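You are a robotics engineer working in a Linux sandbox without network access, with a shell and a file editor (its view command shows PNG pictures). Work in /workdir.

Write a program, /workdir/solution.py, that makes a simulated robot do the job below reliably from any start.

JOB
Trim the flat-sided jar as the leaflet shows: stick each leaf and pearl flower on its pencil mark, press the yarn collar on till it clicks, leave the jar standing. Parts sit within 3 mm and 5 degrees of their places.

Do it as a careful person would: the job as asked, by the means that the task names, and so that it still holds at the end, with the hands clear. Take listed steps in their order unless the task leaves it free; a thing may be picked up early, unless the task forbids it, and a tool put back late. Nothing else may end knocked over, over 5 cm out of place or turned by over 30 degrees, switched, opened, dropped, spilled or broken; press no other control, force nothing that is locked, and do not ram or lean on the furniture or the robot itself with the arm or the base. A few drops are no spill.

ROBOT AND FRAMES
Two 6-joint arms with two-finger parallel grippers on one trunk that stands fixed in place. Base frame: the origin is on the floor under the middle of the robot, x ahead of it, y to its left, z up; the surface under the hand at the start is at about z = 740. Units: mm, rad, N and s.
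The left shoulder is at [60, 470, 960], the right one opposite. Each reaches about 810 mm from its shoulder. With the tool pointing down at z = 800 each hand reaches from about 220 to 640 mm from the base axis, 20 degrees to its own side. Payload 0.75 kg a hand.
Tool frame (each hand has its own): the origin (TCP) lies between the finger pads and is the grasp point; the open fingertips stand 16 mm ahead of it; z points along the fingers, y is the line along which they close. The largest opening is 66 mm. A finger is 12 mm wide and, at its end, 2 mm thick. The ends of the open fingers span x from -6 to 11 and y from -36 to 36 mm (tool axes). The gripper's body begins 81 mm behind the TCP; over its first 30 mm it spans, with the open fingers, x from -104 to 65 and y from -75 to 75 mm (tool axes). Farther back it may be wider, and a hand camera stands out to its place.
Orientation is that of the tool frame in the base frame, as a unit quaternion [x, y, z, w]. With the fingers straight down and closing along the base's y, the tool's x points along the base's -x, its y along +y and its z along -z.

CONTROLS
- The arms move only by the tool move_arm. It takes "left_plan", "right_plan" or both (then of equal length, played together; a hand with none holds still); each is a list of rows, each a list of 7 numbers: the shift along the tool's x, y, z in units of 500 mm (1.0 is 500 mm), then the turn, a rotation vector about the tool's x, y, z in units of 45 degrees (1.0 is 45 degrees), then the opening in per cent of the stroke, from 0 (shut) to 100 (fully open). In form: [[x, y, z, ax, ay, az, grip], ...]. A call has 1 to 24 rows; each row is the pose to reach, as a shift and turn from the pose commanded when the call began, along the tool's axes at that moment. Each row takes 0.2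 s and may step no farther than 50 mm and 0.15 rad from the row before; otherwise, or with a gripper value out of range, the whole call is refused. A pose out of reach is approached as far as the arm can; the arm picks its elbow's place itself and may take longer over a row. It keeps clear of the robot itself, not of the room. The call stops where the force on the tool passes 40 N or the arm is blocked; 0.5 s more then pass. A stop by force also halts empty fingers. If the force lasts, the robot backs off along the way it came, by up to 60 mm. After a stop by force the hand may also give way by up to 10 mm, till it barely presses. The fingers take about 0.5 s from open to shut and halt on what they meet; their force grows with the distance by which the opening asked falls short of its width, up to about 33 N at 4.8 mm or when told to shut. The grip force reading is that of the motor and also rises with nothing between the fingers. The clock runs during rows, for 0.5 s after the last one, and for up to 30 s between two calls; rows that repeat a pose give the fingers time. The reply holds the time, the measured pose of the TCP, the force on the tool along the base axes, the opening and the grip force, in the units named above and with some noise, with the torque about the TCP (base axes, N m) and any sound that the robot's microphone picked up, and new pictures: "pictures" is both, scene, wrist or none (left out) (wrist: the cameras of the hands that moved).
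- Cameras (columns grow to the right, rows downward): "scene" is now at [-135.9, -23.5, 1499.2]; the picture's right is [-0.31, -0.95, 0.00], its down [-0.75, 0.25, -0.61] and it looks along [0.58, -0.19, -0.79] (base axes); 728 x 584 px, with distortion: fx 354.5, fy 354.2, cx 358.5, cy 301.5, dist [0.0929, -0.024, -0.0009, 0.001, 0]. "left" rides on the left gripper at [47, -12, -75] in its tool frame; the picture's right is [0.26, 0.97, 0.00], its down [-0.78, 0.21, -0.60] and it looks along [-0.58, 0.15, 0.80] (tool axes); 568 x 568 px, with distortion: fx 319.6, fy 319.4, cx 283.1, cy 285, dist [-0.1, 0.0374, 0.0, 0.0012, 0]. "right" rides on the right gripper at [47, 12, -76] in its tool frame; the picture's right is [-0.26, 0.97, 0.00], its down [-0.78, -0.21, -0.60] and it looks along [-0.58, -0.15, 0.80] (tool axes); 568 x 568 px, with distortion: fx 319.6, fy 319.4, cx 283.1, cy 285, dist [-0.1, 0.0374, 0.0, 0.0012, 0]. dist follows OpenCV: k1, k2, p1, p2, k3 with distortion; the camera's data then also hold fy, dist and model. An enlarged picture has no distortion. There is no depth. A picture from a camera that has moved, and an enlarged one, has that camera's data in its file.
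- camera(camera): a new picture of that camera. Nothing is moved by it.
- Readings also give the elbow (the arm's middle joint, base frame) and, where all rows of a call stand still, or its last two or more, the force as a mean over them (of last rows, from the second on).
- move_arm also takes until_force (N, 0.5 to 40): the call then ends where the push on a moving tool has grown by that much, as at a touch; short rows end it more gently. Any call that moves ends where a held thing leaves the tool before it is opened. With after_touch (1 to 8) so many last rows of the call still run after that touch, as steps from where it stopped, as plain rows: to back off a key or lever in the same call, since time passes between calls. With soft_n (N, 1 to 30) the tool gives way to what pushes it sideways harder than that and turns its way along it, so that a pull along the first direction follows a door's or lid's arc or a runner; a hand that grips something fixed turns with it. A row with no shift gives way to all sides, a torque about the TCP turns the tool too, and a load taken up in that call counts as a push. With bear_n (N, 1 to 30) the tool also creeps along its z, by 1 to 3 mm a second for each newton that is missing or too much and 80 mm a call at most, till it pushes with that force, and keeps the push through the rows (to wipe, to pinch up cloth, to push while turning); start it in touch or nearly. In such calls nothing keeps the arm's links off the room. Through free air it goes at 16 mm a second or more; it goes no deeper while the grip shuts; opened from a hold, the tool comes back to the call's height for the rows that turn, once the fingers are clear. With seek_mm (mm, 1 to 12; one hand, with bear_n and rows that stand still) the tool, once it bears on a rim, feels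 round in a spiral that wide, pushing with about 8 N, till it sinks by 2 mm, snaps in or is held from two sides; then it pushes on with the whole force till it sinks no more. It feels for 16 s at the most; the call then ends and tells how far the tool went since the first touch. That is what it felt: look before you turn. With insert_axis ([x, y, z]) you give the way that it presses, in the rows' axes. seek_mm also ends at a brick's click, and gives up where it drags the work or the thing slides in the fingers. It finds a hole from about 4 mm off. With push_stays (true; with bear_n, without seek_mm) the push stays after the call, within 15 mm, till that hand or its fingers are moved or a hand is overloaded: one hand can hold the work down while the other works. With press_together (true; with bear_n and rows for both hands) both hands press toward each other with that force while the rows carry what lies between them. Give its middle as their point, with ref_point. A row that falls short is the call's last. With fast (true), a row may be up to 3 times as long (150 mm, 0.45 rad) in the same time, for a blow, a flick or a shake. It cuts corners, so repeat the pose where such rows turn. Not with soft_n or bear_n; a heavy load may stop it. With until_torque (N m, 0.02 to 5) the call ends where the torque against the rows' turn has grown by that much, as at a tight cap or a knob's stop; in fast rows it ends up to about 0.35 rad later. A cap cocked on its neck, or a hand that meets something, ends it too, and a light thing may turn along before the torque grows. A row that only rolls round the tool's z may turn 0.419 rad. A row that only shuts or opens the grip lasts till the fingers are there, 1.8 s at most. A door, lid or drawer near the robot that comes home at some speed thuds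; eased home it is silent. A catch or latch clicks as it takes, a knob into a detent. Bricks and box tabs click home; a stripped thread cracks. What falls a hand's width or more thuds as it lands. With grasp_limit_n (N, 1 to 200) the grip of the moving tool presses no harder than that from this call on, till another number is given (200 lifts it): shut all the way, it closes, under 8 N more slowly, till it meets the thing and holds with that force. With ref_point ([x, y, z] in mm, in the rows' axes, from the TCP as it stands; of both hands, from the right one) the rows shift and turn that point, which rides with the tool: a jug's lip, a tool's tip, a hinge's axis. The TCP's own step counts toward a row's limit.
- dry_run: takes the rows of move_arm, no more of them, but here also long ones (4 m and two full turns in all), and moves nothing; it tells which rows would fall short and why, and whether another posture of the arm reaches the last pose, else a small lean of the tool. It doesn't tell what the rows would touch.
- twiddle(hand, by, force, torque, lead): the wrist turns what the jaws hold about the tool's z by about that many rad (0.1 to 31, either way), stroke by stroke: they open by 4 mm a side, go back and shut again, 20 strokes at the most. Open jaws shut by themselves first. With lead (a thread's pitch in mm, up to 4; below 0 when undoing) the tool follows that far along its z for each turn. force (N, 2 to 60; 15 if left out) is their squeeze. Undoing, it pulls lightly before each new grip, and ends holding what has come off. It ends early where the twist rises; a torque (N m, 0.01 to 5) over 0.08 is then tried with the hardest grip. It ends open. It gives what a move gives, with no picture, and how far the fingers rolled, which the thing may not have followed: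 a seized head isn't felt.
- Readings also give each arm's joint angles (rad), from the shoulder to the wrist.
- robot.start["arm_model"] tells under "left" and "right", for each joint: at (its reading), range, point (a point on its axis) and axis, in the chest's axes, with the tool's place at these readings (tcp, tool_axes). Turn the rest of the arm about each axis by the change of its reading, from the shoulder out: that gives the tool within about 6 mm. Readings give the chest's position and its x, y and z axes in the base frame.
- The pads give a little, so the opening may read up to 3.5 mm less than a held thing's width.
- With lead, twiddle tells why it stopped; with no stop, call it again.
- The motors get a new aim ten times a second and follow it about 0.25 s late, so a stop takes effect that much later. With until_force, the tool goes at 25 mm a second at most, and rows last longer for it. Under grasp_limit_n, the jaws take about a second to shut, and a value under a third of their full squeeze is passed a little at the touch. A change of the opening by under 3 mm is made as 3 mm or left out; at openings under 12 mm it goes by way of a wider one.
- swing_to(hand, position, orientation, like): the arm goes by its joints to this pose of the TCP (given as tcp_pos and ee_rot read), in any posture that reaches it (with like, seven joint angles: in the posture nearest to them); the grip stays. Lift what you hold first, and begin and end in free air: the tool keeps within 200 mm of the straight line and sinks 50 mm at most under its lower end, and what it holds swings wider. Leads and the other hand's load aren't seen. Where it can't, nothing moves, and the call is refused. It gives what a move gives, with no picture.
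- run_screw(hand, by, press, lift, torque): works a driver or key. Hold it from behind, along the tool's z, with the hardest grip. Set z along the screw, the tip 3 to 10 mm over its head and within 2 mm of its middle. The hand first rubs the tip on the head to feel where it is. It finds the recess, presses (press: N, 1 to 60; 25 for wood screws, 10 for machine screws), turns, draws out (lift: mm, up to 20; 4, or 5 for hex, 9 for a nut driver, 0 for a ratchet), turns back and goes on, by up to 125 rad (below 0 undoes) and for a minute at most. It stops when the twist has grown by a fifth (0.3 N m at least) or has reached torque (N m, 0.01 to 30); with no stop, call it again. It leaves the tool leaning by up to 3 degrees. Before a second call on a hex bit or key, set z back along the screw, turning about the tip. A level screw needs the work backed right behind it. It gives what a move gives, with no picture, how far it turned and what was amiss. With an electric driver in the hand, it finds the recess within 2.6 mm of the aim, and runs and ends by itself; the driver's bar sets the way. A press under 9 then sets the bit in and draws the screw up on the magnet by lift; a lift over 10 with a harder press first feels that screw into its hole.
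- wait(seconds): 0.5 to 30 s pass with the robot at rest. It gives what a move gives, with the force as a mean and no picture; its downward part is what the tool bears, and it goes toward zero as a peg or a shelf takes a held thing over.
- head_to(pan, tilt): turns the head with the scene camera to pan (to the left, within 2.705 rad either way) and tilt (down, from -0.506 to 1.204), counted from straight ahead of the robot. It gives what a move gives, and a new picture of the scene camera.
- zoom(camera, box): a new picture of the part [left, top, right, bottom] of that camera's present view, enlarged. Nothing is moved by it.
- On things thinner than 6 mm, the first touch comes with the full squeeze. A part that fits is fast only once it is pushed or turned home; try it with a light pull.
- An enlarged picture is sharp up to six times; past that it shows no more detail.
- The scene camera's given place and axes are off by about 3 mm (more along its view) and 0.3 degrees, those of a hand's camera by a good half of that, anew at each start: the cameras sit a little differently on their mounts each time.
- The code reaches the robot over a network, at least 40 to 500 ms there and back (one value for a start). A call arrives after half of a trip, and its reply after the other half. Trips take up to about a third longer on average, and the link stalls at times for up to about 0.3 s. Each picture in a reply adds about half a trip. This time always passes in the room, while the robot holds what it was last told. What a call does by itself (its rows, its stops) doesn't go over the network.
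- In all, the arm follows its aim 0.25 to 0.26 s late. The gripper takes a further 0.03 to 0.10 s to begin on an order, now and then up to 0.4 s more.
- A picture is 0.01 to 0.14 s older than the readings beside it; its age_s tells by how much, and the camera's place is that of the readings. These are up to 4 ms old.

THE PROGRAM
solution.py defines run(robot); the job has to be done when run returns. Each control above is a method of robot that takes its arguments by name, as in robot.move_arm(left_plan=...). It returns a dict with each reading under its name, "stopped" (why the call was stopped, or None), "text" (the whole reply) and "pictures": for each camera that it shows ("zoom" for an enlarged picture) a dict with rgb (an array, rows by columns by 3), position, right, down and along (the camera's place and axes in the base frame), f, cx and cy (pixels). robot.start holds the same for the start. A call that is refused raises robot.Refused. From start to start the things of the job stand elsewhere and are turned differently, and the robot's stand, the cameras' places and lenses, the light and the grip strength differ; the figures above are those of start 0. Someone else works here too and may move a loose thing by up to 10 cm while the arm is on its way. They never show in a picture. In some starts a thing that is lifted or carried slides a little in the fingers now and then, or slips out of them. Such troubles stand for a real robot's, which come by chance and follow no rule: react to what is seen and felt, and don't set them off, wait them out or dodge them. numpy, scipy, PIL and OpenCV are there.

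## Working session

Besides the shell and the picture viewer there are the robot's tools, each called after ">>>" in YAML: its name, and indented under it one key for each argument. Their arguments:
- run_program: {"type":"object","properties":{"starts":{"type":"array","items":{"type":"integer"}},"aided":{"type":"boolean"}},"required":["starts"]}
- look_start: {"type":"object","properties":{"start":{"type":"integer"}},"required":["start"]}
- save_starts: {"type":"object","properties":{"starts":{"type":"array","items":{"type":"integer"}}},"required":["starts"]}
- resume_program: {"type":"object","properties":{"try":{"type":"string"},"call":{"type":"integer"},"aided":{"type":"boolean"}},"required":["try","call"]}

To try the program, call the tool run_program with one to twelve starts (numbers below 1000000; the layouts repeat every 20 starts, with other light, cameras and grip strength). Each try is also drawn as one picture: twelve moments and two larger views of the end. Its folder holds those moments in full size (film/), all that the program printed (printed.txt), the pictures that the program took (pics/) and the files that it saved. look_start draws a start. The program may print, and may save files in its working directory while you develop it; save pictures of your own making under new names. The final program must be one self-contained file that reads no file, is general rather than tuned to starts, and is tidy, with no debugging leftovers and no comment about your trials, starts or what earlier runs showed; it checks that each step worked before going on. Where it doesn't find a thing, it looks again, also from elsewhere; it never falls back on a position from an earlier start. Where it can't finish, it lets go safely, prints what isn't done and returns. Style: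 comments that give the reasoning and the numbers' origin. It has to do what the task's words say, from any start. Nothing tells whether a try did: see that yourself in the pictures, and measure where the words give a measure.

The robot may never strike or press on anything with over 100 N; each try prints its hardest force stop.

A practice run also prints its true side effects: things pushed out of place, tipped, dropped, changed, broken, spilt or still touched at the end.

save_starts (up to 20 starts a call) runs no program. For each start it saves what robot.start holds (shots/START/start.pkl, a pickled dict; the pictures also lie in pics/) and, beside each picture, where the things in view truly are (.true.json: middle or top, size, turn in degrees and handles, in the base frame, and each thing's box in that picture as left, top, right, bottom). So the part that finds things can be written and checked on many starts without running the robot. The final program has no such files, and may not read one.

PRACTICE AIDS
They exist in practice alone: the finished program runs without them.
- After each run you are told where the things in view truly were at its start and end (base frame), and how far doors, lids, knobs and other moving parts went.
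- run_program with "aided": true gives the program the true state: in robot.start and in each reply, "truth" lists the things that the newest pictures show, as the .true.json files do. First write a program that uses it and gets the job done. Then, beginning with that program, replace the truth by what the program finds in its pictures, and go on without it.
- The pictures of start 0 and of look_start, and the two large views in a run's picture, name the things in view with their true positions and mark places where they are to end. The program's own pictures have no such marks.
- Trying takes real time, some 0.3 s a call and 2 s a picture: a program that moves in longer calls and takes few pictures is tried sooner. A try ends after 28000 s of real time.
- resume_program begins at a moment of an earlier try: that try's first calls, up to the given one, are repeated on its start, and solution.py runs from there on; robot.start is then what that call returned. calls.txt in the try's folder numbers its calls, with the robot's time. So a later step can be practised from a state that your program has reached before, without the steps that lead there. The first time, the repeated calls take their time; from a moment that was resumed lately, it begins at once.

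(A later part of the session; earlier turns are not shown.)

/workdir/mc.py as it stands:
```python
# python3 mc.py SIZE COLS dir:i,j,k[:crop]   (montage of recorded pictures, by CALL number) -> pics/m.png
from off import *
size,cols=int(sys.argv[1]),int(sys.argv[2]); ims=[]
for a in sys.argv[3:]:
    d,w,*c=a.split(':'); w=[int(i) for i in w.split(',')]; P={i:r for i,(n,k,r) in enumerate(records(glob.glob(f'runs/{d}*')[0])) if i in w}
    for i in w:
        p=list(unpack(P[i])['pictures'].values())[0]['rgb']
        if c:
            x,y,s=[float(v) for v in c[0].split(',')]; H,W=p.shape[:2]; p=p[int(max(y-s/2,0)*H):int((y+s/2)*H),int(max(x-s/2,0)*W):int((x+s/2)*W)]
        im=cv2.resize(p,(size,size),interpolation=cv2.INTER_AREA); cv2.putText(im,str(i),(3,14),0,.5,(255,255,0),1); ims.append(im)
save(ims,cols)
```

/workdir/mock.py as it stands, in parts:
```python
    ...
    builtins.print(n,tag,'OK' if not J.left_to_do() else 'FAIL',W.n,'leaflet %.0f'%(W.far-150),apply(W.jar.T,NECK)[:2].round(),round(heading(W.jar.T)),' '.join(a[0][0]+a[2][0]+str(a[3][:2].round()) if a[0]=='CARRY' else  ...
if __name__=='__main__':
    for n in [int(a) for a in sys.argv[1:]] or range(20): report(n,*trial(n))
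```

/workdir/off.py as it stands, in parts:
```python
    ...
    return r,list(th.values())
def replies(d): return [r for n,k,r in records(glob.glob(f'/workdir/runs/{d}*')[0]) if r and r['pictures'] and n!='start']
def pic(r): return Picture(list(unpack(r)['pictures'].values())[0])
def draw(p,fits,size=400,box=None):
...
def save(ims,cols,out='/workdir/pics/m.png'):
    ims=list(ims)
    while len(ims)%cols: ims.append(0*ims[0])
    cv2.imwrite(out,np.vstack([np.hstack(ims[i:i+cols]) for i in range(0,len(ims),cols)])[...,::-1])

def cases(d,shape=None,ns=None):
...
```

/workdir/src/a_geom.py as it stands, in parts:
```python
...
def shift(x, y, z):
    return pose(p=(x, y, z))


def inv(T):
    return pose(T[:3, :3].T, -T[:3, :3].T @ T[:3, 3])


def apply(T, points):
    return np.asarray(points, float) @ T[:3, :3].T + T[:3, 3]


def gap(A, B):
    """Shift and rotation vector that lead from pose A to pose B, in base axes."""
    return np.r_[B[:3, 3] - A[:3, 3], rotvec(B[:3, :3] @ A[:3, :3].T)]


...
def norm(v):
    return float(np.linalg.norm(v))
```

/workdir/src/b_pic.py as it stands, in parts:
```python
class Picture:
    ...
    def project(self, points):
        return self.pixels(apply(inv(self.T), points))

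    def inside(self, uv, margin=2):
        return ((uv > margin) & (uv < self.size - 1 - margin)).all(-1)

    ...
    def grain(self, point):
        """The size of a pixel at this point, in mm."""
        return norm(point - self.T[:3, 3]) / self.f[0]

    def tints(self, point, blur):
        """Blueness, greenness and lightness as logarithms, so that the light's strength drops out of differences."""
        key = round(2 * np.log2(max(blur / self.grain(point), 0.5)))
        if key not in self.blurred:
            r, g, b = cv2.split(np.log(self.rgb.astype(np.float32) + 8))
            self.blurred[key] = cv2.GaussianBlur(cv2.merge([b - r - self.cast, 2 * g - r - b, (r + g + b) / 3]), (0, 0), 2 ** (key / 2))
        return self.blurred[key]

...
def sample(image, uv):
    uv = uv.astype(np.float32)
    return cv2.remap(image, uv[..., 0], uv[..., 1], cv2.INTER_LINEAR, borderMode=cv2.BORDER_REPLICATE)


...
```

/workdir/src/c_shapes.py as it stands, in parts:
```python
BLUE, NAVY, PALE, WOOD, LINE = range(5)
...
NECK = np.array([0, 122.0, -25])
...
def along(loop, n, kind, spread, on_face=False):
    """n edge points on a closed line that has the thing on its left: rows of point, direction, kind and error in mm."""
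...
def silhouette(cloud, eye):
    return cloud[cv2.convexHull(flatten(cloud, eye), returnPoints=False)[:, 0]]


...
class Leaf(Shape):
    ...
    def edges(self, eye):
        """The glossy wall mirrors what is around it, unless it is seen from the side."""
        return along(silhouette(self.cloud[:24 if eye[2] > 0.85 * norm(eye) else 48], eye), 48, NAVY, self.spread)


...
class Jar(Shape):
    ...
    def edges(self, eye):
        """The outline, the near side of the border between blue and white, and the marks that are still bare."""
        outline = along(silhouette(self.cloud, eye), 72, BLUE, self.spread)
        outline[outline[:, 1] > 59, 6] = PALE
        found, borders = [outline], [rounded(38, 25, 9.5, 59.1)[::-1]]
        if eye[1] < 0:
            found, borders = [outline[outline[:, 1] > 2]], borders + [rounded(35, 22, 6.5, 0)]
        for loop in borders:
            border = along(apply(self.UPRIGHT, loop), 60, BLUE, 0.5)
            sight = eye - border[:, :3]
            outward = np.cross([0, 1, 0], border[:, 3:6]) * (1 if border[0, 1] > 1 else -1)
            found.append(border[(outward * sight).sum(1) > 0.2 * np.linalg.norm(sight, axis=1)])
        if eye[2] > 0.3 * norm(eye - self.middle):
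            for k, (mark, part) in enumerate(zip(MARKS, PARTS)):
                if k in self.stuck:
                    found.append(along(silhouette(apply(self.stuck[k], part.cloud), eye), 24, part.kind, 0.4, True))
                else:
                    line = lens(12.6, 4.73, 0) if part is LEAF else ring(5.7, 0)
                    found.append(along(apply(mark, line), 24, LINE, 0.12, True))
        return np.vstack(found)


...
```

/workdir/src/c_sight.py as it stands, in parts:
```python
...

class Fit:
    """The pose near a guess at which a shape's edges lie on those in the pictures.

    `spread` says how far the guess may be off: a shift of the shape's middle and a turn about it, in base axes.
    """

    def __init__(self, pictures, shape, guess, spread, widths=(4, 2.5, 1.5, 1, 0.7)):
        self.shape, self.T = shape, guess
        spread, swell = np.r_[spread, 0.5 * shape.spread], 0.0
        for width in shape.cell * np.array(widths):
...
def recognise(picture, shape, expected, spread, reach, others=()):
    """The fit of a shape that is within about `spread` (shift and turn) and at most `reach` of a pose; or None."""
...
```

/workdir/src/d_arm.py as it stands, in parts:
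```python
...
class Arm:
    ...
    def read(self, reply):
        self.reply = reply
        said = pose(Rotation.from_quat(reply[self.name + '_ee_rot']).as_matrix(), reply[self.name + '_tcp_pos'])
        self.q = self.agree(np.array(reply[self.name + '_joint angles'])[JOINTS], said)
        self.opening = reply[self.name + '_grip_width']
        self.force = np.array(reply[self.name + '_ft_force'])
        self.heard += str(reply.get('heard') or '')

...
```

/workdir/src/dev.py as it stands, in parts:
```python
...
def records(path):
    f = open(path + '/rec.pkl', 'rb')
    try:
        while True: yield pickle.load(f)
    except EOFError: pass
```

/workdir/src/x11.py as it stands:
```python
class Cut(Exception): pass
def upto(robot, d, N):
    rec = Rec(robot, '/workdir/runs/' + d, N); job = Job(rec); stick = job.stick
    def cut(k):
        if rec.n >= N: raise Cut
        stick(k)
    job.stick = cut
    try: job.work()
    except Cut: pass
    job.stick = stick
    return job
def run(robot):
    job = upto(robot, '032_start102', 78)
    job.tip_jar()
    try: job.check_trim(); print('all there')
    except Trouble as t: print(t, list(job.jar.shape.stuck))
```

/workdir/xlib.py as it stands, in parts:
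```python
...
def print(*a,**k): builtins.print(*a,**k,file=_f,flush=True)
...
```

>>> resume_program:
  try: "032_start102"
  call: 72

```text
start 102: the program ran to its end; ended at 193 s after 19 calls; force stops 0; side effects: none; picture: runs/036_start102/film.png
truly, at the start (base frame, mm): flat-sided jar middle [505.0, -50.0, 804.0], turned -90.0 degrees; glitter leaf middle [401.0, 195.0, 772.0], turned -79.0 degrees; glitter leaf middle [465.0, 208.0, 772.0], turned -79.0 degrees; glitter leaf middle [529.0, 220.0, 772.0], turned -79.0 degrees; large pearl flower middle [426.0, -208.0, 773.0], turned -101.0 degrees; large pearl flower middle [413.0, -282.0, 773.0], turned -84.0 degrees; large pearl flower middle [500.0, -222.0, 773.0], turned -67.0 degrees; large pearl flower middle [486.0, -296.0, 773.0], turned -50.0 degrees; yarn collar middle [343.0, 281.0, 766.0], turned -163.0 degrees; leaf board middle [458.0, 242.0, 755.0], turned -79.0 degrees; flower board middle [462.0, -261.0, 755.0], turned -101.0 degrees
truly, at the end (base frame, mm): flat-sided jar middle [426.0, -91.0, 804.0], turned 39.0 degrees; glitter leaf middle [427.0, -125.0, 820.0], turned 39.0 degrees; glitter leaf middle [464.0, 208.0, 772.0], turned -79.0 degrees; large pearl flower middle [426.0, -208.0, 773.0], turned -101.0 degrees; large pearl flower middle [486.0, -296.0, 773.0], turned -50.0 degrees; yarn collar middle [342.0, 281.0, 766.0], turned -163.0 degrees; flower board middle [462.0, -261.0, 755.0], turned -101.0 degrees; jar leaflet middle [788.0, 46.0, 873.0], turned -104.0 degrees; leaf board middle [458.0, 242.0, 755.0], turned -79.0 degrees
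at [ 0.3 -0.1  1.8] [ 0.8 -0.4 -0.2]
wait [-0.6  1.6  5.6] [ 0.8 -0.4 -1.2]
P12 [-1.3  3.1 16. ] [ 0.8 -0.3 -1.2]
off [ 2.8 -5.6  8.6] [ 0.8 -0.4 -1.2]
[0.93 1.24 0.3 ]
STUCK
```

```bash
cd /workdir; cat > sl.py <<'E'
from off import *
for d in sys.argv[1:]:
    R=list(records(glob.glob('runs/'+d)[0]))
    for i,(n,k,r) in enumerate(R):
        if r and 'left the tool' in str(r.get('stopped')):
            a='left' if 'left_plan' in k else 'right'
            for j in range(i-1,i+int(os.environ.get('A',2))):
                n,k,r=R[j]
                if 'clock' in r: print(d[9:],j,n,[x[0] for x in k if 'plan' in x],len(k.get(a+'_plan',[])),r['clock'],r[a+'_tcp_pos'],r[a+'_grip_width'],r[a+'_ft_force'],r.get('heard'),str(r['stopped'])[:18])
            print()
E
A=4 python3 sl.py 032_start104; python3 sl.py 032_start100 032_start106 032_start108 025_start69
```

```text
104 266 move_arm ['r'] 2 450.6 [425.4, -93.6, 876.3] 40.8 [0.5, 0.6, -4.6] None None
104 267 move_arm ['r'] 8 452.7 [386.0, -34.5, 885.9] 0.0 [-0.8, -1.6, -0.1] None stopped in row 5 (
104 268 move_arm ['r'] 4 454.1 [384.5, -35.3, 926.4] 0.0 [1.2, 0.5, -1.6] None None
104 269 move_arm ['r'] 14 457.5 [295.7, -475.7, 1002.0] 0.0 [3.5, 0.3, 0.8] None None
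104 270 swing_to [] 0 458.3 [296.7, -475.7, 999.2] 0.0 [0.1, 0.1, 2.2] None None

104 281 move_arm ['r'] 2 480.7 [408.5, -72.0, 876.5] 40.8 [1.0, 1.1, -5.4] None None
104 282 move_arm ['r'] 6 483.1 [366.3, -1.5, 882.6] 3.2 [0.1, -1.5, -0.3] None stopped in row 6 (
104 283 move_arm ['r'] 4 484.5 [364.8, -4.5, 911.8] 3.2 [-0.7, -2.1, -4.4] None None
104 284 move_arm ['r'] 16 488.4 [295.4, -475.2, 1001.3] 3.2 [3.7, 0.2, -1.9] None None
104 285 swing_to [] 0 489.2 [295.9, -475.9, 998.2] 3.2 [0.6, 0.4, -1.2] None None

100 42 move_arm ['r'] 2 66.5 [365.4, -125.8, 864.7] 41.0 [-3.2, -0.9, 1.0] None None
100 43 move_arm ['r'] 15 69.8 [310.2, -11.8, 838.2] 0.0 [-0.7, -1.0, 0.9] None stopped in row 11 
100 44 move_arm ['r'] 4 71.2 [306.2, -25.7, 877.5] 0.0 [2.3, 4.6, -1.0] None None

106 104 move_arm ['l'] 2 177.1 [406.7, 319.2, 786.8] 8.8 [1.7, -0.9, 1.3] None None
106 105 move_arm ['l'] 12 180.7 [351.5, 8.9, 852.6] 0.0 [-0.8, 2.5, 0.8] None stopped in row 12 
106 106 move_arm ['l'] 17 184.8 [294.4, 470.1, 1000.3] 0.0 [4.0, 0.5, 1.1] None None

108 67 move_arm ['l'] 2 117.2 [335.2, 140.8, 788.0] 9.0 [1.4, -1.5, 2.3] None None
108 68 move_arm ['l'] 16 119.7 [327.4, 85.1, 837.4] 0.0 [-1.0, 1.0, -0.4] None stopped in row 7 (
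108 69 move_arm ['l'] 15 123.3 [301.3, 475.2, 1002.9] 0.0 [0.9, 0.3, -1.8] None None

108 207 move_arm ['r'] 2 369.5 [400.1, -356.7, 787.4] 14.0 [1.5, 1.0, 5.2] None None
108 208 move_arm ['r'] 24 374.6 [359.9, -205.7, 842.5] 0.0 [1.4, 0.3, -0.3] None stopped in row 21 
108 209 move_arm ['r'] 11 377.4 [293.8, -468.5, 1001.8] 0.0 [3.9, 1.0, 0.1] None None

108 250 move_arm ['r'] 8 455.6 [361.5, -48.1, 827.9] 0.0 [0.1, -0.6, 0.8] None stopped in row 5 (
108 251 move_arm ['r'] 4 456.9 [360.6, -50.6, 867.2] 0.0 [1.6, 1.1, -2.6] None None

69 67 move_arm ['l'] 2 135.2 [404.0, 195.7, 788.3] 8.4 [0.6, -0.4, 1.4] None None
69 68 move_arm ['l'] 18 140.2 [347.0, -29.2, 847.1] 0.0 [2.4, -3.7, -0.3] None stopped in row 18 
69 69 move_arm ['l'] 18 144.7 [299.6, 466.8, 1003.3] 0.0 [1.9, -0.3, -0.3] None None

69 142 move_arm ['l'] 8 302.6 [351.1, -7.8, 817.5] 0.0 [-0.9, 1.7, 0.7] None stopped in row 6 (
69 143 move_arm ['l'] 4 304.3 [350.6, -6.8, 857.9] 0.0 [0.9, -0.7, -2.5] None None

69 309 move_arm ['r'] 2 650.3 [553.4, -233.2, 787.1] 14.3 [0.1, -1.1, 3.7] None None
69 310 move_arm ['r'] 19 653.7 [472.6, -136.1, 832.7] 0.0 [1.4, 0.6, 0.1] None stopped in row 10 
69 311 move_arm ['r'] 4 655.3 [471.8, -137.4, 871.7] 0.0 [-0.1, 0.3, -1.9] None None

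69 400 move_arm ['r'] 8 857.5 [417.8, -38.7, 841.4] 0.0 [-0.1, 0.0, 0.5] None stopped in row 4 (
69 401 move_arm ['r'] 24 863.2 [329.9, -338.8, 982.0] 0.0 [3.2, 1.4, 0.3] None None
```

```bash
cd /workdir && cat > t.py <<'E'
from off import *
def crops(d,calls,P,mm,size=240,most=6):
    out=[]
    for i,(n,k,r) in enumerate(records(glob.glob('runs/'+d)[0])):
        if calls[0]<=i<=calls[1] and r and r['pictures']:
            p=pic(r); uv=p.project(np.array(P,float))
            if p.inside(uv,10) and len(out)<most:
                h=mm/p.grain(np.array(P,float)); s=size/(2*h)
                im=cv2.warpAffine(p.rgb,np.array([[s,0,(h-uv[0])*s],[0,s,(h-uv[1])*s]]),(size,size),flags=cv2.INTER_CUBIC)
                cv2.putText(im,f'{i} {k.get("camera","head")[0]} {p.grain(np.array(P,float)):.2f}',(3,14),0,.5,(255,255,0),1); out.append(im)
    while len(out)<most: out.append(np.zeros((size,size,3),np.uint8))
    return out
if __name__=='__main__':
    save(crops('032_start108',(305,345),(443,-1,743),35)+crops('032_start102',(305,324),(383,-110,745),35)+crops('032_start106',(350,400),(381,-127,745),35),6)
E
python3 t.py; cp t.py crop.py
```

```text
(no output)
```

View /workdir/pics/m.png

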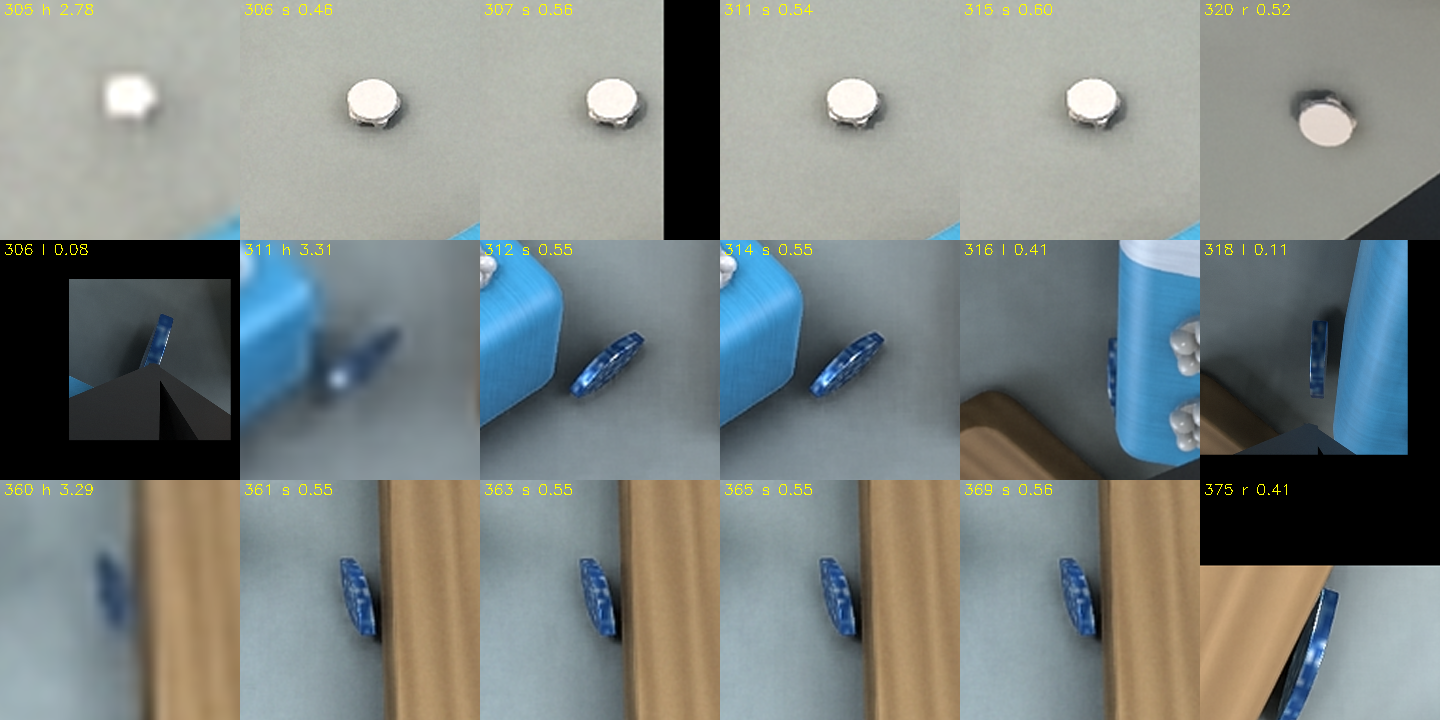

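```bash
cd /workdir && for s in 100 103 107; do grep -B7 -A1 -E "TROUBLE [0-9]+ the (hand|jar)" runs/032_start$s/dbg.txt | sed -E 's/np\.(float64|False_|True_)//g; s/([0-9]\.[0-9])[0-9]+/\1/g; s/  */ /g; s/\[ /[/g' | cut -c1-150; echo; done; grep -B6 -A1 "TROUBLE 293" runs/032_start106/dbg.txt | cut -c1-150
```

```text
TIP 238 False right
 see 0 241 miss [-0.2 -0.0 -0.2 -0.0 0.0 0.1 ] sd [0.8 0.8 0.7 ] chi 0 share 0.9 face 0.9 swell -0.2 pearls 1.0
 settle [-0.9 -2.7 -2.5 ] [-3.4 -6. 1. ]
 settle [-1.9 0.5 2.3] [-1.5 -4.6 2. ]
 settle [3.6 0.6 -0.1] [1.2 2.4 1. ]
 settle [-5.6 -4.3 -6.1 ] [3.3 8.8 -2.6]
 settle [4.6 1.1 4.3] [-3.6 -7.1 1.1]
TROUBLE 246 the hand does not get to the jar's neck
 jar? [358.4 -116.3 791.6] [((0.9), (0.9), ), ((0.9), (0.0), )]

 see 0 24 miss [-0.0 0.0 0.0 -0.0 -0. 0.0] sd [0.7 0.8 0.9] chi 0 share 0.8 face 1.0 swell 0.0 pearls 1.0
 see 0 27 miss [0.0 0.5 1.2 0.0 -0.0 -0.0] sd [1. 0.9 0.9] chi 1 share 0.9 face 0.0 swell -0.0 pearls 1.0
 settle [2.1 1.4 0.4] [0.6 0.7 0.7]
 settle [-0.1 -0.5 -3.4] [8.7 8.4 0.9]
 settle [-1.6 0.7 -3.3] [4.1 5.2 0.7]
 settle [-3.7 -2.3 -3.2] [8. 8.8 -0.6]
 settle [1.6 -0.7 5.3] [-7. -6.5 -1. ]
TROUBLE 32 the hand does not get to the jar's neck
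 jar? [531.6 -52.5 741.0] [((0.9), (0.0), ), ((0.9), (1.0), )]

 collar 252 [506.5 240.3 767.1] [0.0 -0.0 1. ] 1.0
 collar 254 [508.0 239.5 765.1] [-0.0 -0. 1. ] 1.0
 over collar (array([-0.5, -0.1, 1.2]), (1.0))
 approach [0.1 -0.5 -0.7] [0.0 0.1 -0.2] [3.1 -3.5 -6.5 3. -0. 0.5] [0. 0.4 1.9]
 took 260 49.0 [3.8 0. 12.2] [-2.4 1.4 -0.2]
 in hand 262 (array([0.2, 0.3, 0.6 , -0.5, -0.5, 6.5]), (1.0))
 see 0 NOT FOUND 262 [345.5 -25.2 740.1] [0.9 0.8 0.7]
TROUBLE 262 the jar is not where it was
 approach [1.2 -1.1 1.5] [-0.1 -0.2 -0.2] [2.7 -4.5 -5.6 3. 0.1 2.2] [0.3 -0.1 1.6]

  see 0 288 miss [-0.06 -0.53  0.71 -0.   -0.01 -0.08] sd [3.13 3.09 0.74] chi 0 share 1.00 face 1.00 swell -0.10 pearls 1.00
 OFF 6 [-0.78  0.39  0.16] -0.4778201088797867
TIP 288 False right
  see 0 291 miss [-0.45 -0.42 -0.61  0.04 -0.07  0.2 ] sd [0.87 0.81 0.74] chi 1 share 0.84 face 0.97 swell -0.07 pearls 1.00
  settle [-1.66 -2.67  0.94] [0.3 2.  1.5]
  settle [-1.39 -2.28 -1.03] [-1.6 -5.6  1.7]
TROUBLE 293 the way leads out of the right arm's reach
  jar? [394.26 -49.5  789.74] [(np.float64(0.92), np.float64(0.98), np.True_), (np.float64(0.93), np.float64(0.0), np.False_)]
```

```bash
cd /workdir && python3 mc.py 420 4 032_start107:262 025_start80:250 032_start109:$(grep "in hand" runs/032_start109/dbg.txt | tail -1 | awk '{print $3}') 032_start110:$(grep "in hand" runs/032_start110/dbg.txt | tail -1 | awk '{print $3}'); cat rp.py; grep -h -A1 "in hand" runs/032_start1{00,01,03,05,09,10,11}/dbg.txt | grep "see 0" | awk '$4>230' | sed -E 's/.*chi/chi/'
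```

```text
# replays a run with its own solution.py and stores the arguments of each recognise call in see.pkl
import sys,glob,os,pickle,runpy
for a in sys.argv[1:]:
    d=os.path.abspath(glob.glob(f'/workdir/runs/{a}*')[0]); os.makedirs('/tmp/rp%d'%os.getpid(),exist_ok=True); os.chdir('/tmp/rp%d'%os.getpid())
    G={}; exec(open(d+'/solution.py').read(),G); out=[]; old=G['recognise']
    class N: Refused=RuntimeError
    rob=G['Rec'](N(),d,10**6)
    def rec(p,shape,T,spread,reach):
        f=old(p,shape,T,spread,reach)
        out.append(dict(n=rob.n,T=p.T.copy(),clear=G['cv2'].imencode('.png',p.clear.astype('uint8'))[1],cast=p.cast,shape={G['LEAF']:'LEAF',G['FLOWER']:'FLOWER',G['COLLAR']:'COLLAR'}.get(shape,'JAR'),stuck=dict(getattr(shape,'stuck',{})),expected=T,spread=spread,reach=reach,found=f and f.T)); return f
    G['recognise']=rec; G['print']=lambda *a:0
    try: G['Job'](rob).work()
    except Exception as e: print(a,repr(e))
    pickle.dump(out,open(d+'/see.pkl','wb')); print(a,len(out),rob.n)
chi 1 share 0.90 face 1.00 swell 0.04 pearls 1.00
chi 0 share 0.80 face 1.00 swell -0.18 pearls 1.00
chi 1 share 0.83 face 0.99 swell -0.28 pearls 1.00
chi 2 share 0.98 face 0.00 swell -0.19 pearls 1.00
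chi 1 share 0.93 face 1.00 swell 0.00 pearls 1.00
chi 0 share 0.89 face 1.00 swell -0.16 pearls 1.00
chi 0 share 0.86 face 1.00 swell -0.21 pearls 1.00
chi 1 share 1.00 face 0.00 swell -0.13 pearls 1.00
chi 1 share 0.87 face 1.00 swell 0.05 pearls 1.00
chi 0 share 0.78 face 1.00 swell -0.14 pearls 1.00
chi 0 share 0.83 face 0.99 swell -0.26 pearls 1.00
chi 2 share 1.00 face 0.00 swell -0.15 pearls 1.00
chi 2 share 0.90 face 1.00 swell -0.00 pearls 1.00
chi 0 share 0.78 face 1.00 swell -0.15 pearls 1.00
chi 0 share 0.81 face 0.99 swell -0.25 pearls 1.00
chi 0 share 0.81 face 0.98 swell -0.22 pearls 1.00
chi 2 share 1.00 face 0.00 swell -0.26 pearls 1.00
chi 1 share 1.00 face 1.00 swell 0.03 pearls 1.00
chi 0 share 0.94 face 1.00 swell -0.20 pearls 1.00
chi 1 share 0.94 face 0.99 swell -0.28 pearls 1.00
chi 0 share 1.00 face 0.00 swell -0.10 pearls 1.00
chi 3 share 1.00 face 1.00 swell 0.00 pearls 1.00
chi 1 share 0.90 face 1.00 swell -0.14 pearls 1.00
chi 2 share 0.81 face 0.99 swell -0.25 pearls 1.00
chi 1 share 1.00 face 0.00 swell -0.08 pearls 1.00
chi 0 share 0.98 face 1.00 swell 0.02 pearls 1.00
chi 0 share 0.90 face 0.99 swell -0.16 pearls 1.00
chi 1 share 0.94 face 0.99 swell -0.25 pearls 1.00
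chi 1 share 0.94 face 0.00 swell -0.12 pearls 1.00
```

View /workdir/pics/m.png

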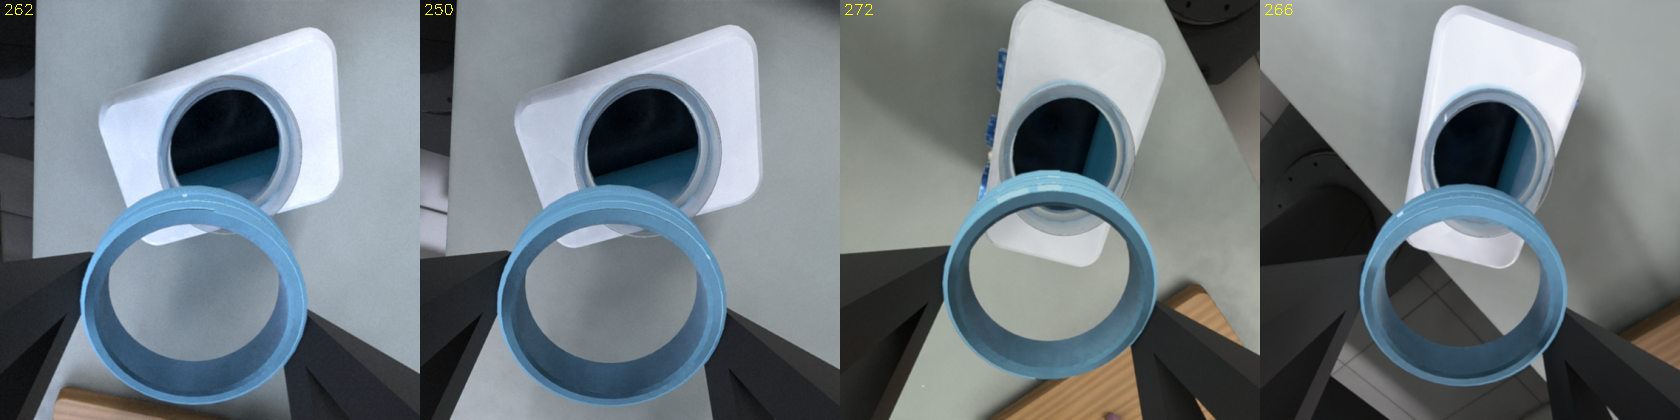

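```bash
cd /workdir && sed -i 's/def rec(p,shape,T,spread,reach):/def rec(p,shape,T,spread,reach,*o):/; s/f=old(p,shape,T,spread,reach)/f=old(p,shape,T,spread,reach,*o)/' rp.py && (python3 rp.py 032_start107 032_start102 032_start108 032_start100 & python3 rp.py 025_start80 032_start106 032_start109 025_start69; wait) && cat > t.py <<'E'
from off import *
ims=[]
for d,n in(('032_start107',262),('025_start80',250)):
    for c,p,sh in cases(d,'JAR',[n]):
        f=Fit([p],sh,c['expected'],2*c['spread']+[2,2,0,0,0,.1]); print(f.share,f.face,f.face_shown,gap(c['expected'],f.T),p.cast,c['reach'])
        print(sample(p.tints(f.T[:3,3],1),p.project(apply(f.T,[[[-28,112,-25],[28,112,-25],[60,0,-25]]]))))
        ims.append(draw(p,[f],500))
save(ims,2)
E
python3 t.py
```

```text
032_start107 77 303
032_start102 92 350
032_start108 78 346
032_start100 78 307
025_start80 77 290
032_start106 91 479
032_start109 81 288
025_start69 124 665
0.4915254237288136 0.0 False [ 2.8  -0.67 -0.76 -0.   -0.    0.06] 0.1014694601648598 10.475734452867744
[[[ 0.05 -0.02  5.49]
  [-0.   -0.02  5.52]
  [-0.03  0.    5.54]]]
0.5084745762711864 0.0 False [ 2.35 -0.43 -0.69 -0.   -0.    0.06] 0.060292230256120405 10.453174288979941
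[[[ 0.07 -0.04  5.36]
  [ 0.04 -0.03  5.44]
  [ 0.04 -0.03  5.45]]]
```

View /workdir/pics/m.png

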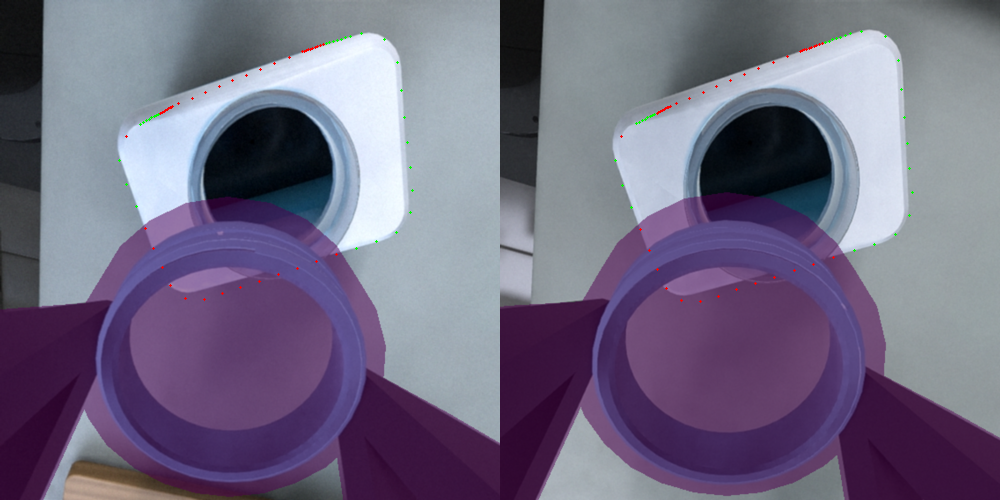

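```bash
cd /workdir && python3 - <<'E'
p='src/c_shapes.py'; s=open(p).read()
s=s.replace('''        outline[outline[:, 1] > 59, 6] = PALE
''','''        sight = eye - outline[:, :3]
        outline = outline[np.linalg.norm(np.cross(outline[:, 3:6], sight), axis=1) > 0.3 * np.linalg.norm(sight, axis=1)]
        outline[outline[:, 1] > 59, 6] = PALE
''')
s=s.replace('''        return along(silhouette(self.cloud[:24 if eye[2] > 0.85 * norm(eye) else 48], eye), 48, NAVY, self.spread)
''','''        face = self.cloud[:24] if eye[2] > 0 else self.cloud[24:]
        return along(silhouette(face if abs(eye[2]) > 0.85 * norm(eye) else self.cloud, eye), 48, NAVY, self.spread)
''')
open(p,'w').write(s)
p='src/c_sight.py'; s=open(p).read()
s=s.replace('''class Fit:
''','''def glitter(picture, T):
    """The fine pattern of light and dark on the face of a leaf, in steps of 0.3 mm."""
    x, y = np.meshgrid(np.arange(-9, 9.1, 0.3), np.arange(-3.3, 3.4, 0.3))
    light = sample(picture.tints(T[:3, 3], 0.2), picture.project(apply(T, np.dstack([x, y, 0 * x + 4]))))[..., 2]
    return light - cv2.GaussianBlur(light, (0, 0), 5)


def alike(pattern, other):
    """The correlation of two such patterns, either end first and shifted by up to 0.9 mm."""
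    return max(cv2.matchTemplate(pattern, np.ascontiguousarray(other[3:-3, 3:-3][::way, ::way]), cv2.TM_CCOEFF_NORMED).max()
               for way in (1, -1))


class Fit:
''')
open(p,'w').write(s)
E
cat > t.py <<'E'
from off import *
for d in('032_start107','025_start80','032_start109'):
    out=[]
    for c,p,sh in cases(d,'JAR'):
        f=recognise(p,sh,c['expected'],c['spread'],c['reach'])
        if (f is None)!=(c['found'] is None): print(d,c['n'],'changed',f and (f.share,gap(c['expected'],f.T)))
        elif f: out.append(norm(gap(c['found']@shift(*NECK),f.T@shift(*NECK))[:3]))
    print(d,len(out),np.sort(out)[-4:])
for d in('025_start69','032_start102','032_start108','032_start106'):
    L=[(c,p) for c,p,sh in cases(d,'LEAF') if c['found'] is not None]
    first=[(c,p) for c,p in L if (inv(c['found'])@p.T)[2,3]>0.9*norm((inv(c['found'])@p.T)[:3,3])][0]
    ref=glitter(first[1],first[0]['found'])
    print(d,' '.join('%d:%.0f/%.0f:%.2f'%(c['n'],c['found'][2,3],np.degrees(np.arccos((e:=(inv(c['found'])@p.T)[:3,3])[2]/norm(e))),alike(glitter(p,c['found']),ref)) for c,p in L))
E
python3 t.py
```

```text
032_start107 40 [0.1  0.11 0.33 0.39]
025_start80 250 changed (np.float64(0.9183673469387755), array([-0.26, -0.08, -0.63, -0.  , -0.  , -0.01]))
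025_start80 40 [0.07 0.07 0.36 0.39]
032_start109 42 [0.1  0.14 0.16 0.48]
025_start69 61:767/45:0.98 64:766/16:1.00 78:738/45:0.21 80:737/16:0.22 86:829/27:0.20 90:789/14:0.20 113:766/45:0.97 116:764/16:0.92 121:829/26:0.83 126:789/14:0.99 132:789/15:0.98 134:766/44:0.98 136:766/14:1.00 141:829/25:0.72 156:787/44:0.96 158:788/16:0.99 165:829/26:0.80 171:789/15:0.96 179:825/26:0.79 194:789/43:0.93 196:789/16:0.98 201:832/26:0.77 206:789/14:0.99 212:789/15:0.98 214:756/45:0.22 217:756/16:0.22 237:755/45:0.97 239:757/17:0.99 244:830/26:0.82 249:789/16:0.98 255:789/14:0.98 257:756/44:0.98 259:757/16:0.99 265:829/25:0.86 271:789/15:0.97 277:789/15:0.98 568:782/44:0.20
032_start102 58:768/46:0.96 61:769/16:1.00 66:829/27:0.88 70:790/14:0.95 78:790/15:0.96 80:769/47:0.96 83:769/16:1.00 88:829/27:0.93 93:789/15:0.98 101:789/16:0.99 103:768/46:0.97 105:769/16:1.00 110:830/27:0.90 114:789/16:0.97 122:789/16:0.97 303:739/48:0.28 320:739/48:0.28 343:738/48:0.28
032_start108 60:766/43:0.96 63:766/15:1.00 78:755/42:0.97 80:756/15:0.99 86:829/25:0.76 93:789/13:0.99 102:789/13:0.99 104:766/43:0.97 107:766/15:1.00 113:830/25:0.91 117:789/14:0.99 125:789/14:0.99 127:764/43:0.98 129:766/15:1.00 134:829/25:0.92 139:789/14:0.99 149:789/14:0.99
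032_start106 61:766/44:0.97 64:766/16:1.00 70:829/26:0.86 77:789/15:0.96 82:826/27:0.88 88:789/16:0.95 96:789/15:0.95 98:766/44:0.97 101:766/16:1.00 117:786/45:0.99 119:788/17:0.99 125:827/26:0.88 130:789/16:0.98 138:789/16:0.98 140:766/43:0.98 143:766/17:1.00 149:831/27:0.62 156:789/16:0.98 164:789/15:0.97
```

```bash
cd /workdir && ls && wc -l src/*.py && cat mk.sh && cat src/a_geom.py src/b_pic.py
```

```text
D.pkl
an1.py
an2.py
an3.py
an4.py
cam0.py
crop.py
e1.py
e2.py
e3.py
e4.py
e5.py
e6.py
exp.txt
kin0.py
lg.sh
m1.txt
m2.txt
mc.py
mk.sh
mm.py
mock.py
mock2.py
mont.py
off.py
old
pics
pl1.py
pr.py
res.py
res2.py
rg.py
rp.py
runs
shots
sl.py
solution.py
src
start0
starts.txt
t.py
t2.py
t3.py
t_bed.py
t_leaf.py
t_smoke.py
xlib.py
xvis.py
    76 src/a_geom.py
   147 src/b_pic.py
   136 src/c_shapes.py
   209 src/c_sight.py
   372 src/d_arm.py
    49 src/dev.py
   193 src/e_plan.py
   103 src/f_scene.py
   553 src/g_job.py
    48 src/x1.py
    51 src/x10.py
    16 src/x11.py
    25 src/x12.py
   101 src/x2.py
   117 src/x3.py
   119 src/x4.py
    26 src/x5.py
     2 src/x6.py
    30 src/x7.py
    14 src/x8.py
    26 src/x9.py
  2413 total
#!/bin/bash
cd /workdir; cat src/[a-w]_*.py src/dev.py src/$1.py > solution.py; python3 -m pyflakes solution.py 2>/dev/null | head; python3 -c "import ast;ast.parse(open('solution.py').read())"
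import cv2
import numpy as np
from scipy.ndimage import gaussian_filter1d
from scipy.optimize import least_squares
from scipy.spatial import ConvexHull
from scipy.spatial.transform import Rotation

TABLE = 740.0
DOWN = np.diag([-1.0, 1.0, -1.0])


def skew(v):
    return np.array([[0, -v[2], v[1]], [v[2], 0, -v[0]], [-v[1], v[0], 0]])


def turn(w):
    return cv2.Rodrigues(np.asarray(w, float))[0]


def rotvec(R):
    return Rotation.from_matrix(R).as_rotvec()


def rot_x(deg):
    return turn([np.radians(deg), 0, 0])


def rot_y(deg):
    return turn([0, np.radians(deg), 0])


def rot_z(deg):
    return turn([0, 0, np.radians(deg)])


def pose(R=np.eye(3), p=(0, 0, 0)):
    T = np.eye(4)
    T[:3, :3], T[:3, 3] = R, p
    return T


def shift(x, y, z):
    return pose(p=(x, y, z))


def inv(T):
    return pose(T[:3, :3].T, -T[:3, :3].T @ T[:3, 3])


def apply(T, points):
    return np.asarray(points, float) @ T[:3, :3].T + T[:3, 3]


def gap(A, B):
    """Shift and rotation vector that lead from pose A to pose B, in base axes."""
    return np.r_[B[:3, 3] - A[:3, 3], rotvec(B[:3, :3] @ A[:3, :3].T)]


def between(A, B, f):
    d = gap(A, B) * f
    return pose(turn(d[3:]) @ A[:3, :3], A[:3, 3] + d[:3])


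def heading(T):
    """Direction of a frame's x axis seen from above, in degrees."""
    return np.degrees(np.arctan2(T[1, 0], T[0, 0]))


def wrap(deg, period=360):
    return (deg + period / 2) % period - period / 2


def norm(v):
    return float(np.linalg.norm(v))


class Picture:
    """A picture with its lens and the camera's pose in the base frame."""

    def __init__(self, data, cast=0.0):
        self.rgb = np.asarray(data['rgb'])
        self.f = np.array([data['f'], data.get('fy', data['f'])])
        self.c = np.array([data['cx'], data['cy']])
        self.dist = np.array(data.get('dist', np.zeros(5)), float)
        axes = np.array([data['right'], data['down'], data['along']]).T
        self.T = pose(Rotation.from_matrix(axes).as_matrix(), data['position'])
        self.size = np.array(self.rgb.shape[1::-1])
        self.clear = np.ones(self.rgb.shape[:2], np.float32)
        self.cast, self.blurred = cast, {}

    def pixels(self, points):
        """Pixels of points given in the camera's frame (OpenCV lens model)."""
        x, y = np.moveaxis(points[..., :2] / np.maximum(points[..., 2:], 1), -1, 0)
        k1, k2, p1, p2, k3 = self.dist
        r = np.minimum(x * x + y * y, 3)
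        g = 1 + r * (k1 + r * (k2 + r * k3))
        bent = [x * g + 2 * p1 * x * y + p2 * (r + 2 * x * x), y * g + p1 * (r + 2 * y * y) + 2 * p2 * x * y]
        return np.stack(bent, -1) * self.f + self.c

    def project(self, points):
        return self.pixels(apply(inv(self.T), points))

    def inside(self, uv, margin=2):
        return ((uv > margin) & (uv < self.size - 1 - margin)).all(-1)

    def shows(self, uv):
        return self.inside(uv, 0) & (sample(self.clear, uv) > 0.5)

    def hide(self, points):
        cv2.fillConvexPoly(self.clear, cv2.convexHull(self.project(points).astype(np.int32)), 0)

    def grain(self, point):
        """The size of a pixel at this point, in mm."""
        return norm(point - self.T[:3, 3]) / self.f[0]

    def tints(self, point, blur):
        """Blueness, greenness and lightness as logarithms, so that the light's strength drops out of differences."""
        key = round(2 * np.log2(max(blur / self.grain(point), 0.5)))
        if key not in self.blurred:
            r, g, b = cv2.split(np.log(self.rgb.astype(np.float32) + 8))
            self.blurred[key] = cv2.GaussianBlur(cv2.merge([b - r - self.cast, 2 * g - r - b, (r + g + b) / 3]), (0, 0), 2 ** (key / 2))
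        return self.blurred[key]

    def grey_cast(self):
        """The blueness that this camera and light give to grey things, such as the table and the leaflet."""
        r, _, b = np.log(self.rgb.reshape(-1, 3).T + 8.0)
        grey = (abs(b - r) < 0.3) & (r > np.median(r))
        return float(np.median((b - r)[grey])) if grey.any() else 0.0

    def box(self, points, margin):
        """The box to enlarge so that it holds the points; no smaller than the sixth up to which it is sharp."""
        points = np.reshape(points, (-1, 3))
        uv = self.project(points)
        half = np.ptp(uv, axis=0) / 2 + margin * self.f / norm(points.mean(0) - self.T[:3, 3])
        half = (self.size - 2) * np.clip((half / self.size).max(), 1 / 12, 1 / 2)
        middle = np.clip((uv.min(0) + uv.max(0)) / 2, half, self.size - 1 - half)
        return [int(b) for b in (*(middle - half), *(middle + half))]


def sample(image, uv):
    uv = uv.astype(np.float32)
    return cv2.remap(image, uv[..., 0], uv[..., 1], cv2.INTER_LINEAR, borderMode=cv2.BORDER_REPLICATE)


def on_plane(C, rays):
    """Where rays (camera frame) meet the plane z = 0 of the frame C, in that frame."""
    back = inv(C)
    d = rays @ back[:3, :3].T
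    return back[:3, 3] - d * (back[2, 3] / d[..., 2:])


FINGER_EDGES = [((0, -0.05, 16), (1, 0, 0), (0, 7.5), (0, -1, 0)),
                ((-1.06, -0.1, 16), (-0.357, 0.101, -1), (2, 22), (-1, -1, 0)),
                ((8.74, 2.11, 16), (0.205, 0.442, -1), (1.5, 10), (1, 0, 0))]


def finger_outline(picture, mount, opening):
    """Pixels on the fingertips' outline and its outward normals there."""
    rows = []
    for side in (-1, 1):
        for start, way, span, out in FINGER_EDGES:
            for t in np.linspace(*span, 8):
                p = np.add(start, np.multiply(way, t)) + [0, opening / 2, 0]
                rows.append(np.array([p, p + np.multiply(way, 0.1), p + np.multiply(out, 0.1)]) * [1, side, 1])
    uv, along, outward = np.moveaxis(picture.pixels(apply(inv(mount), np.array(rows))), 1, 0)
    normal = (along - uv)[:, ::-1] * [1, -1]
    normal /= np.linalg.norm(normal, axis=1)[:, None]
    return uv, normal * np.sign(((outward - uv) * normal).sum(1))[:, None]


def between_fingers(picture, mount, opening):
    """A mask of the part of a hand's picture that its fingers leave free, with 0.4 mm to spare."""
    clear = np.ones(picture.rgb.shape[:2], np.uint8)
    (far, far_way), (near, near_way) = [np.array(edge[:2]) for edge in FINGER_EDGES[1:]]
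    corners = np.array([far + [-0.7, -0.3, 0.4], near + [0.3, -2.5, 0.4], near + 22 * near_way + [0.4, -0.4, 0],
                        near + 70 * near_way, (0, 100, -50), (-25, 100, -50), far + 70 * far_way - [0.5, 0, 0]])
    for side in (-1, 1):
        points = apply(inv(mount), (corners + [0, opening / 2, 0]) * [1, side, 1])
        uv = points[:, :2] / np.maximum(points[:, 2:], 5) * picture.f + picture.c
        cv2.fillConvexPoly(clear, cv2.convexHull(uv.astype(np.int32)), 0)
    return clear.astype(np.float32)


def fit_mount(views, mount):
    """The camera's true pose on the gripper, from (picture, opening) views of the dark fingertips."""
    images = [cv2.GaussianBlur(np.log(p.rgb.astype(np.float32).sum(2) + 20), (0, 0), 0.8) for p, _ in views]
    spread = np.r_[2, 2, 6, 0.004, 0.004, 0.004]

    def moved(x):
        return mount @ pose(turn(x[3:]), x[:3])

    def darkness(x):
        total = 0
        for (picture, opening), image in zip(views, images):
            uv, normal = finger_outline(picture, moved(x), opening)
            sides = sample(image, uv[:, None] + np.array([-4, 4])[:, None] * normal[:, None])
            total += np.clip(sides[:, 1] - sides[:, 0], 0, 0.4).mean()
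        return total

    grid = [np.r_[a, b, c, 0, 0, 0] for a in np.arange(-4.5, 5, 1.5) for b in np.arange(-4.5, 5, 1.5)
            for c in np.arange(-12, 13, 3)]
    x = max(grid, key=darkness)
    for reach in (12, 6, 3):
        found = []
        for (picture, opening), image in zip(views, images):
            uv, normal = finger_outline(picture, moved(x), opening)
            t = np.arange(-reach - 1, reach + 1.01, 0.1)
            level = sample(np.exp(image), uv[:, None] + t[:, None] * normal[:, None])
            rise = level[:, 20:] - level[:, :-20]
            seen = (rise.max(1) > 0.15 * level[:, 0]) & picture.inside(uv, reach + 2)
            found.append((uv + t[rise.argmax(1) + 10, None] * normal, seen))

        def misses(x):
            out = []
            for (picture, opening), (edge, seen) in zip(views, found):
                uv, normal = finger_outline(picture, moved(x), opening)
                out.append(((edge - uv) * normal).sum(1)[seen])
            return np.concatenate(out)

        x = least_squares(lambda x: np.r_[misses(x) / 0.5, x / spread], x, x_scale=spread, loss='soft_l1').x
    return moved(x), (abs(misses(x)) < 1).sum() / (48 * len(views))
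```

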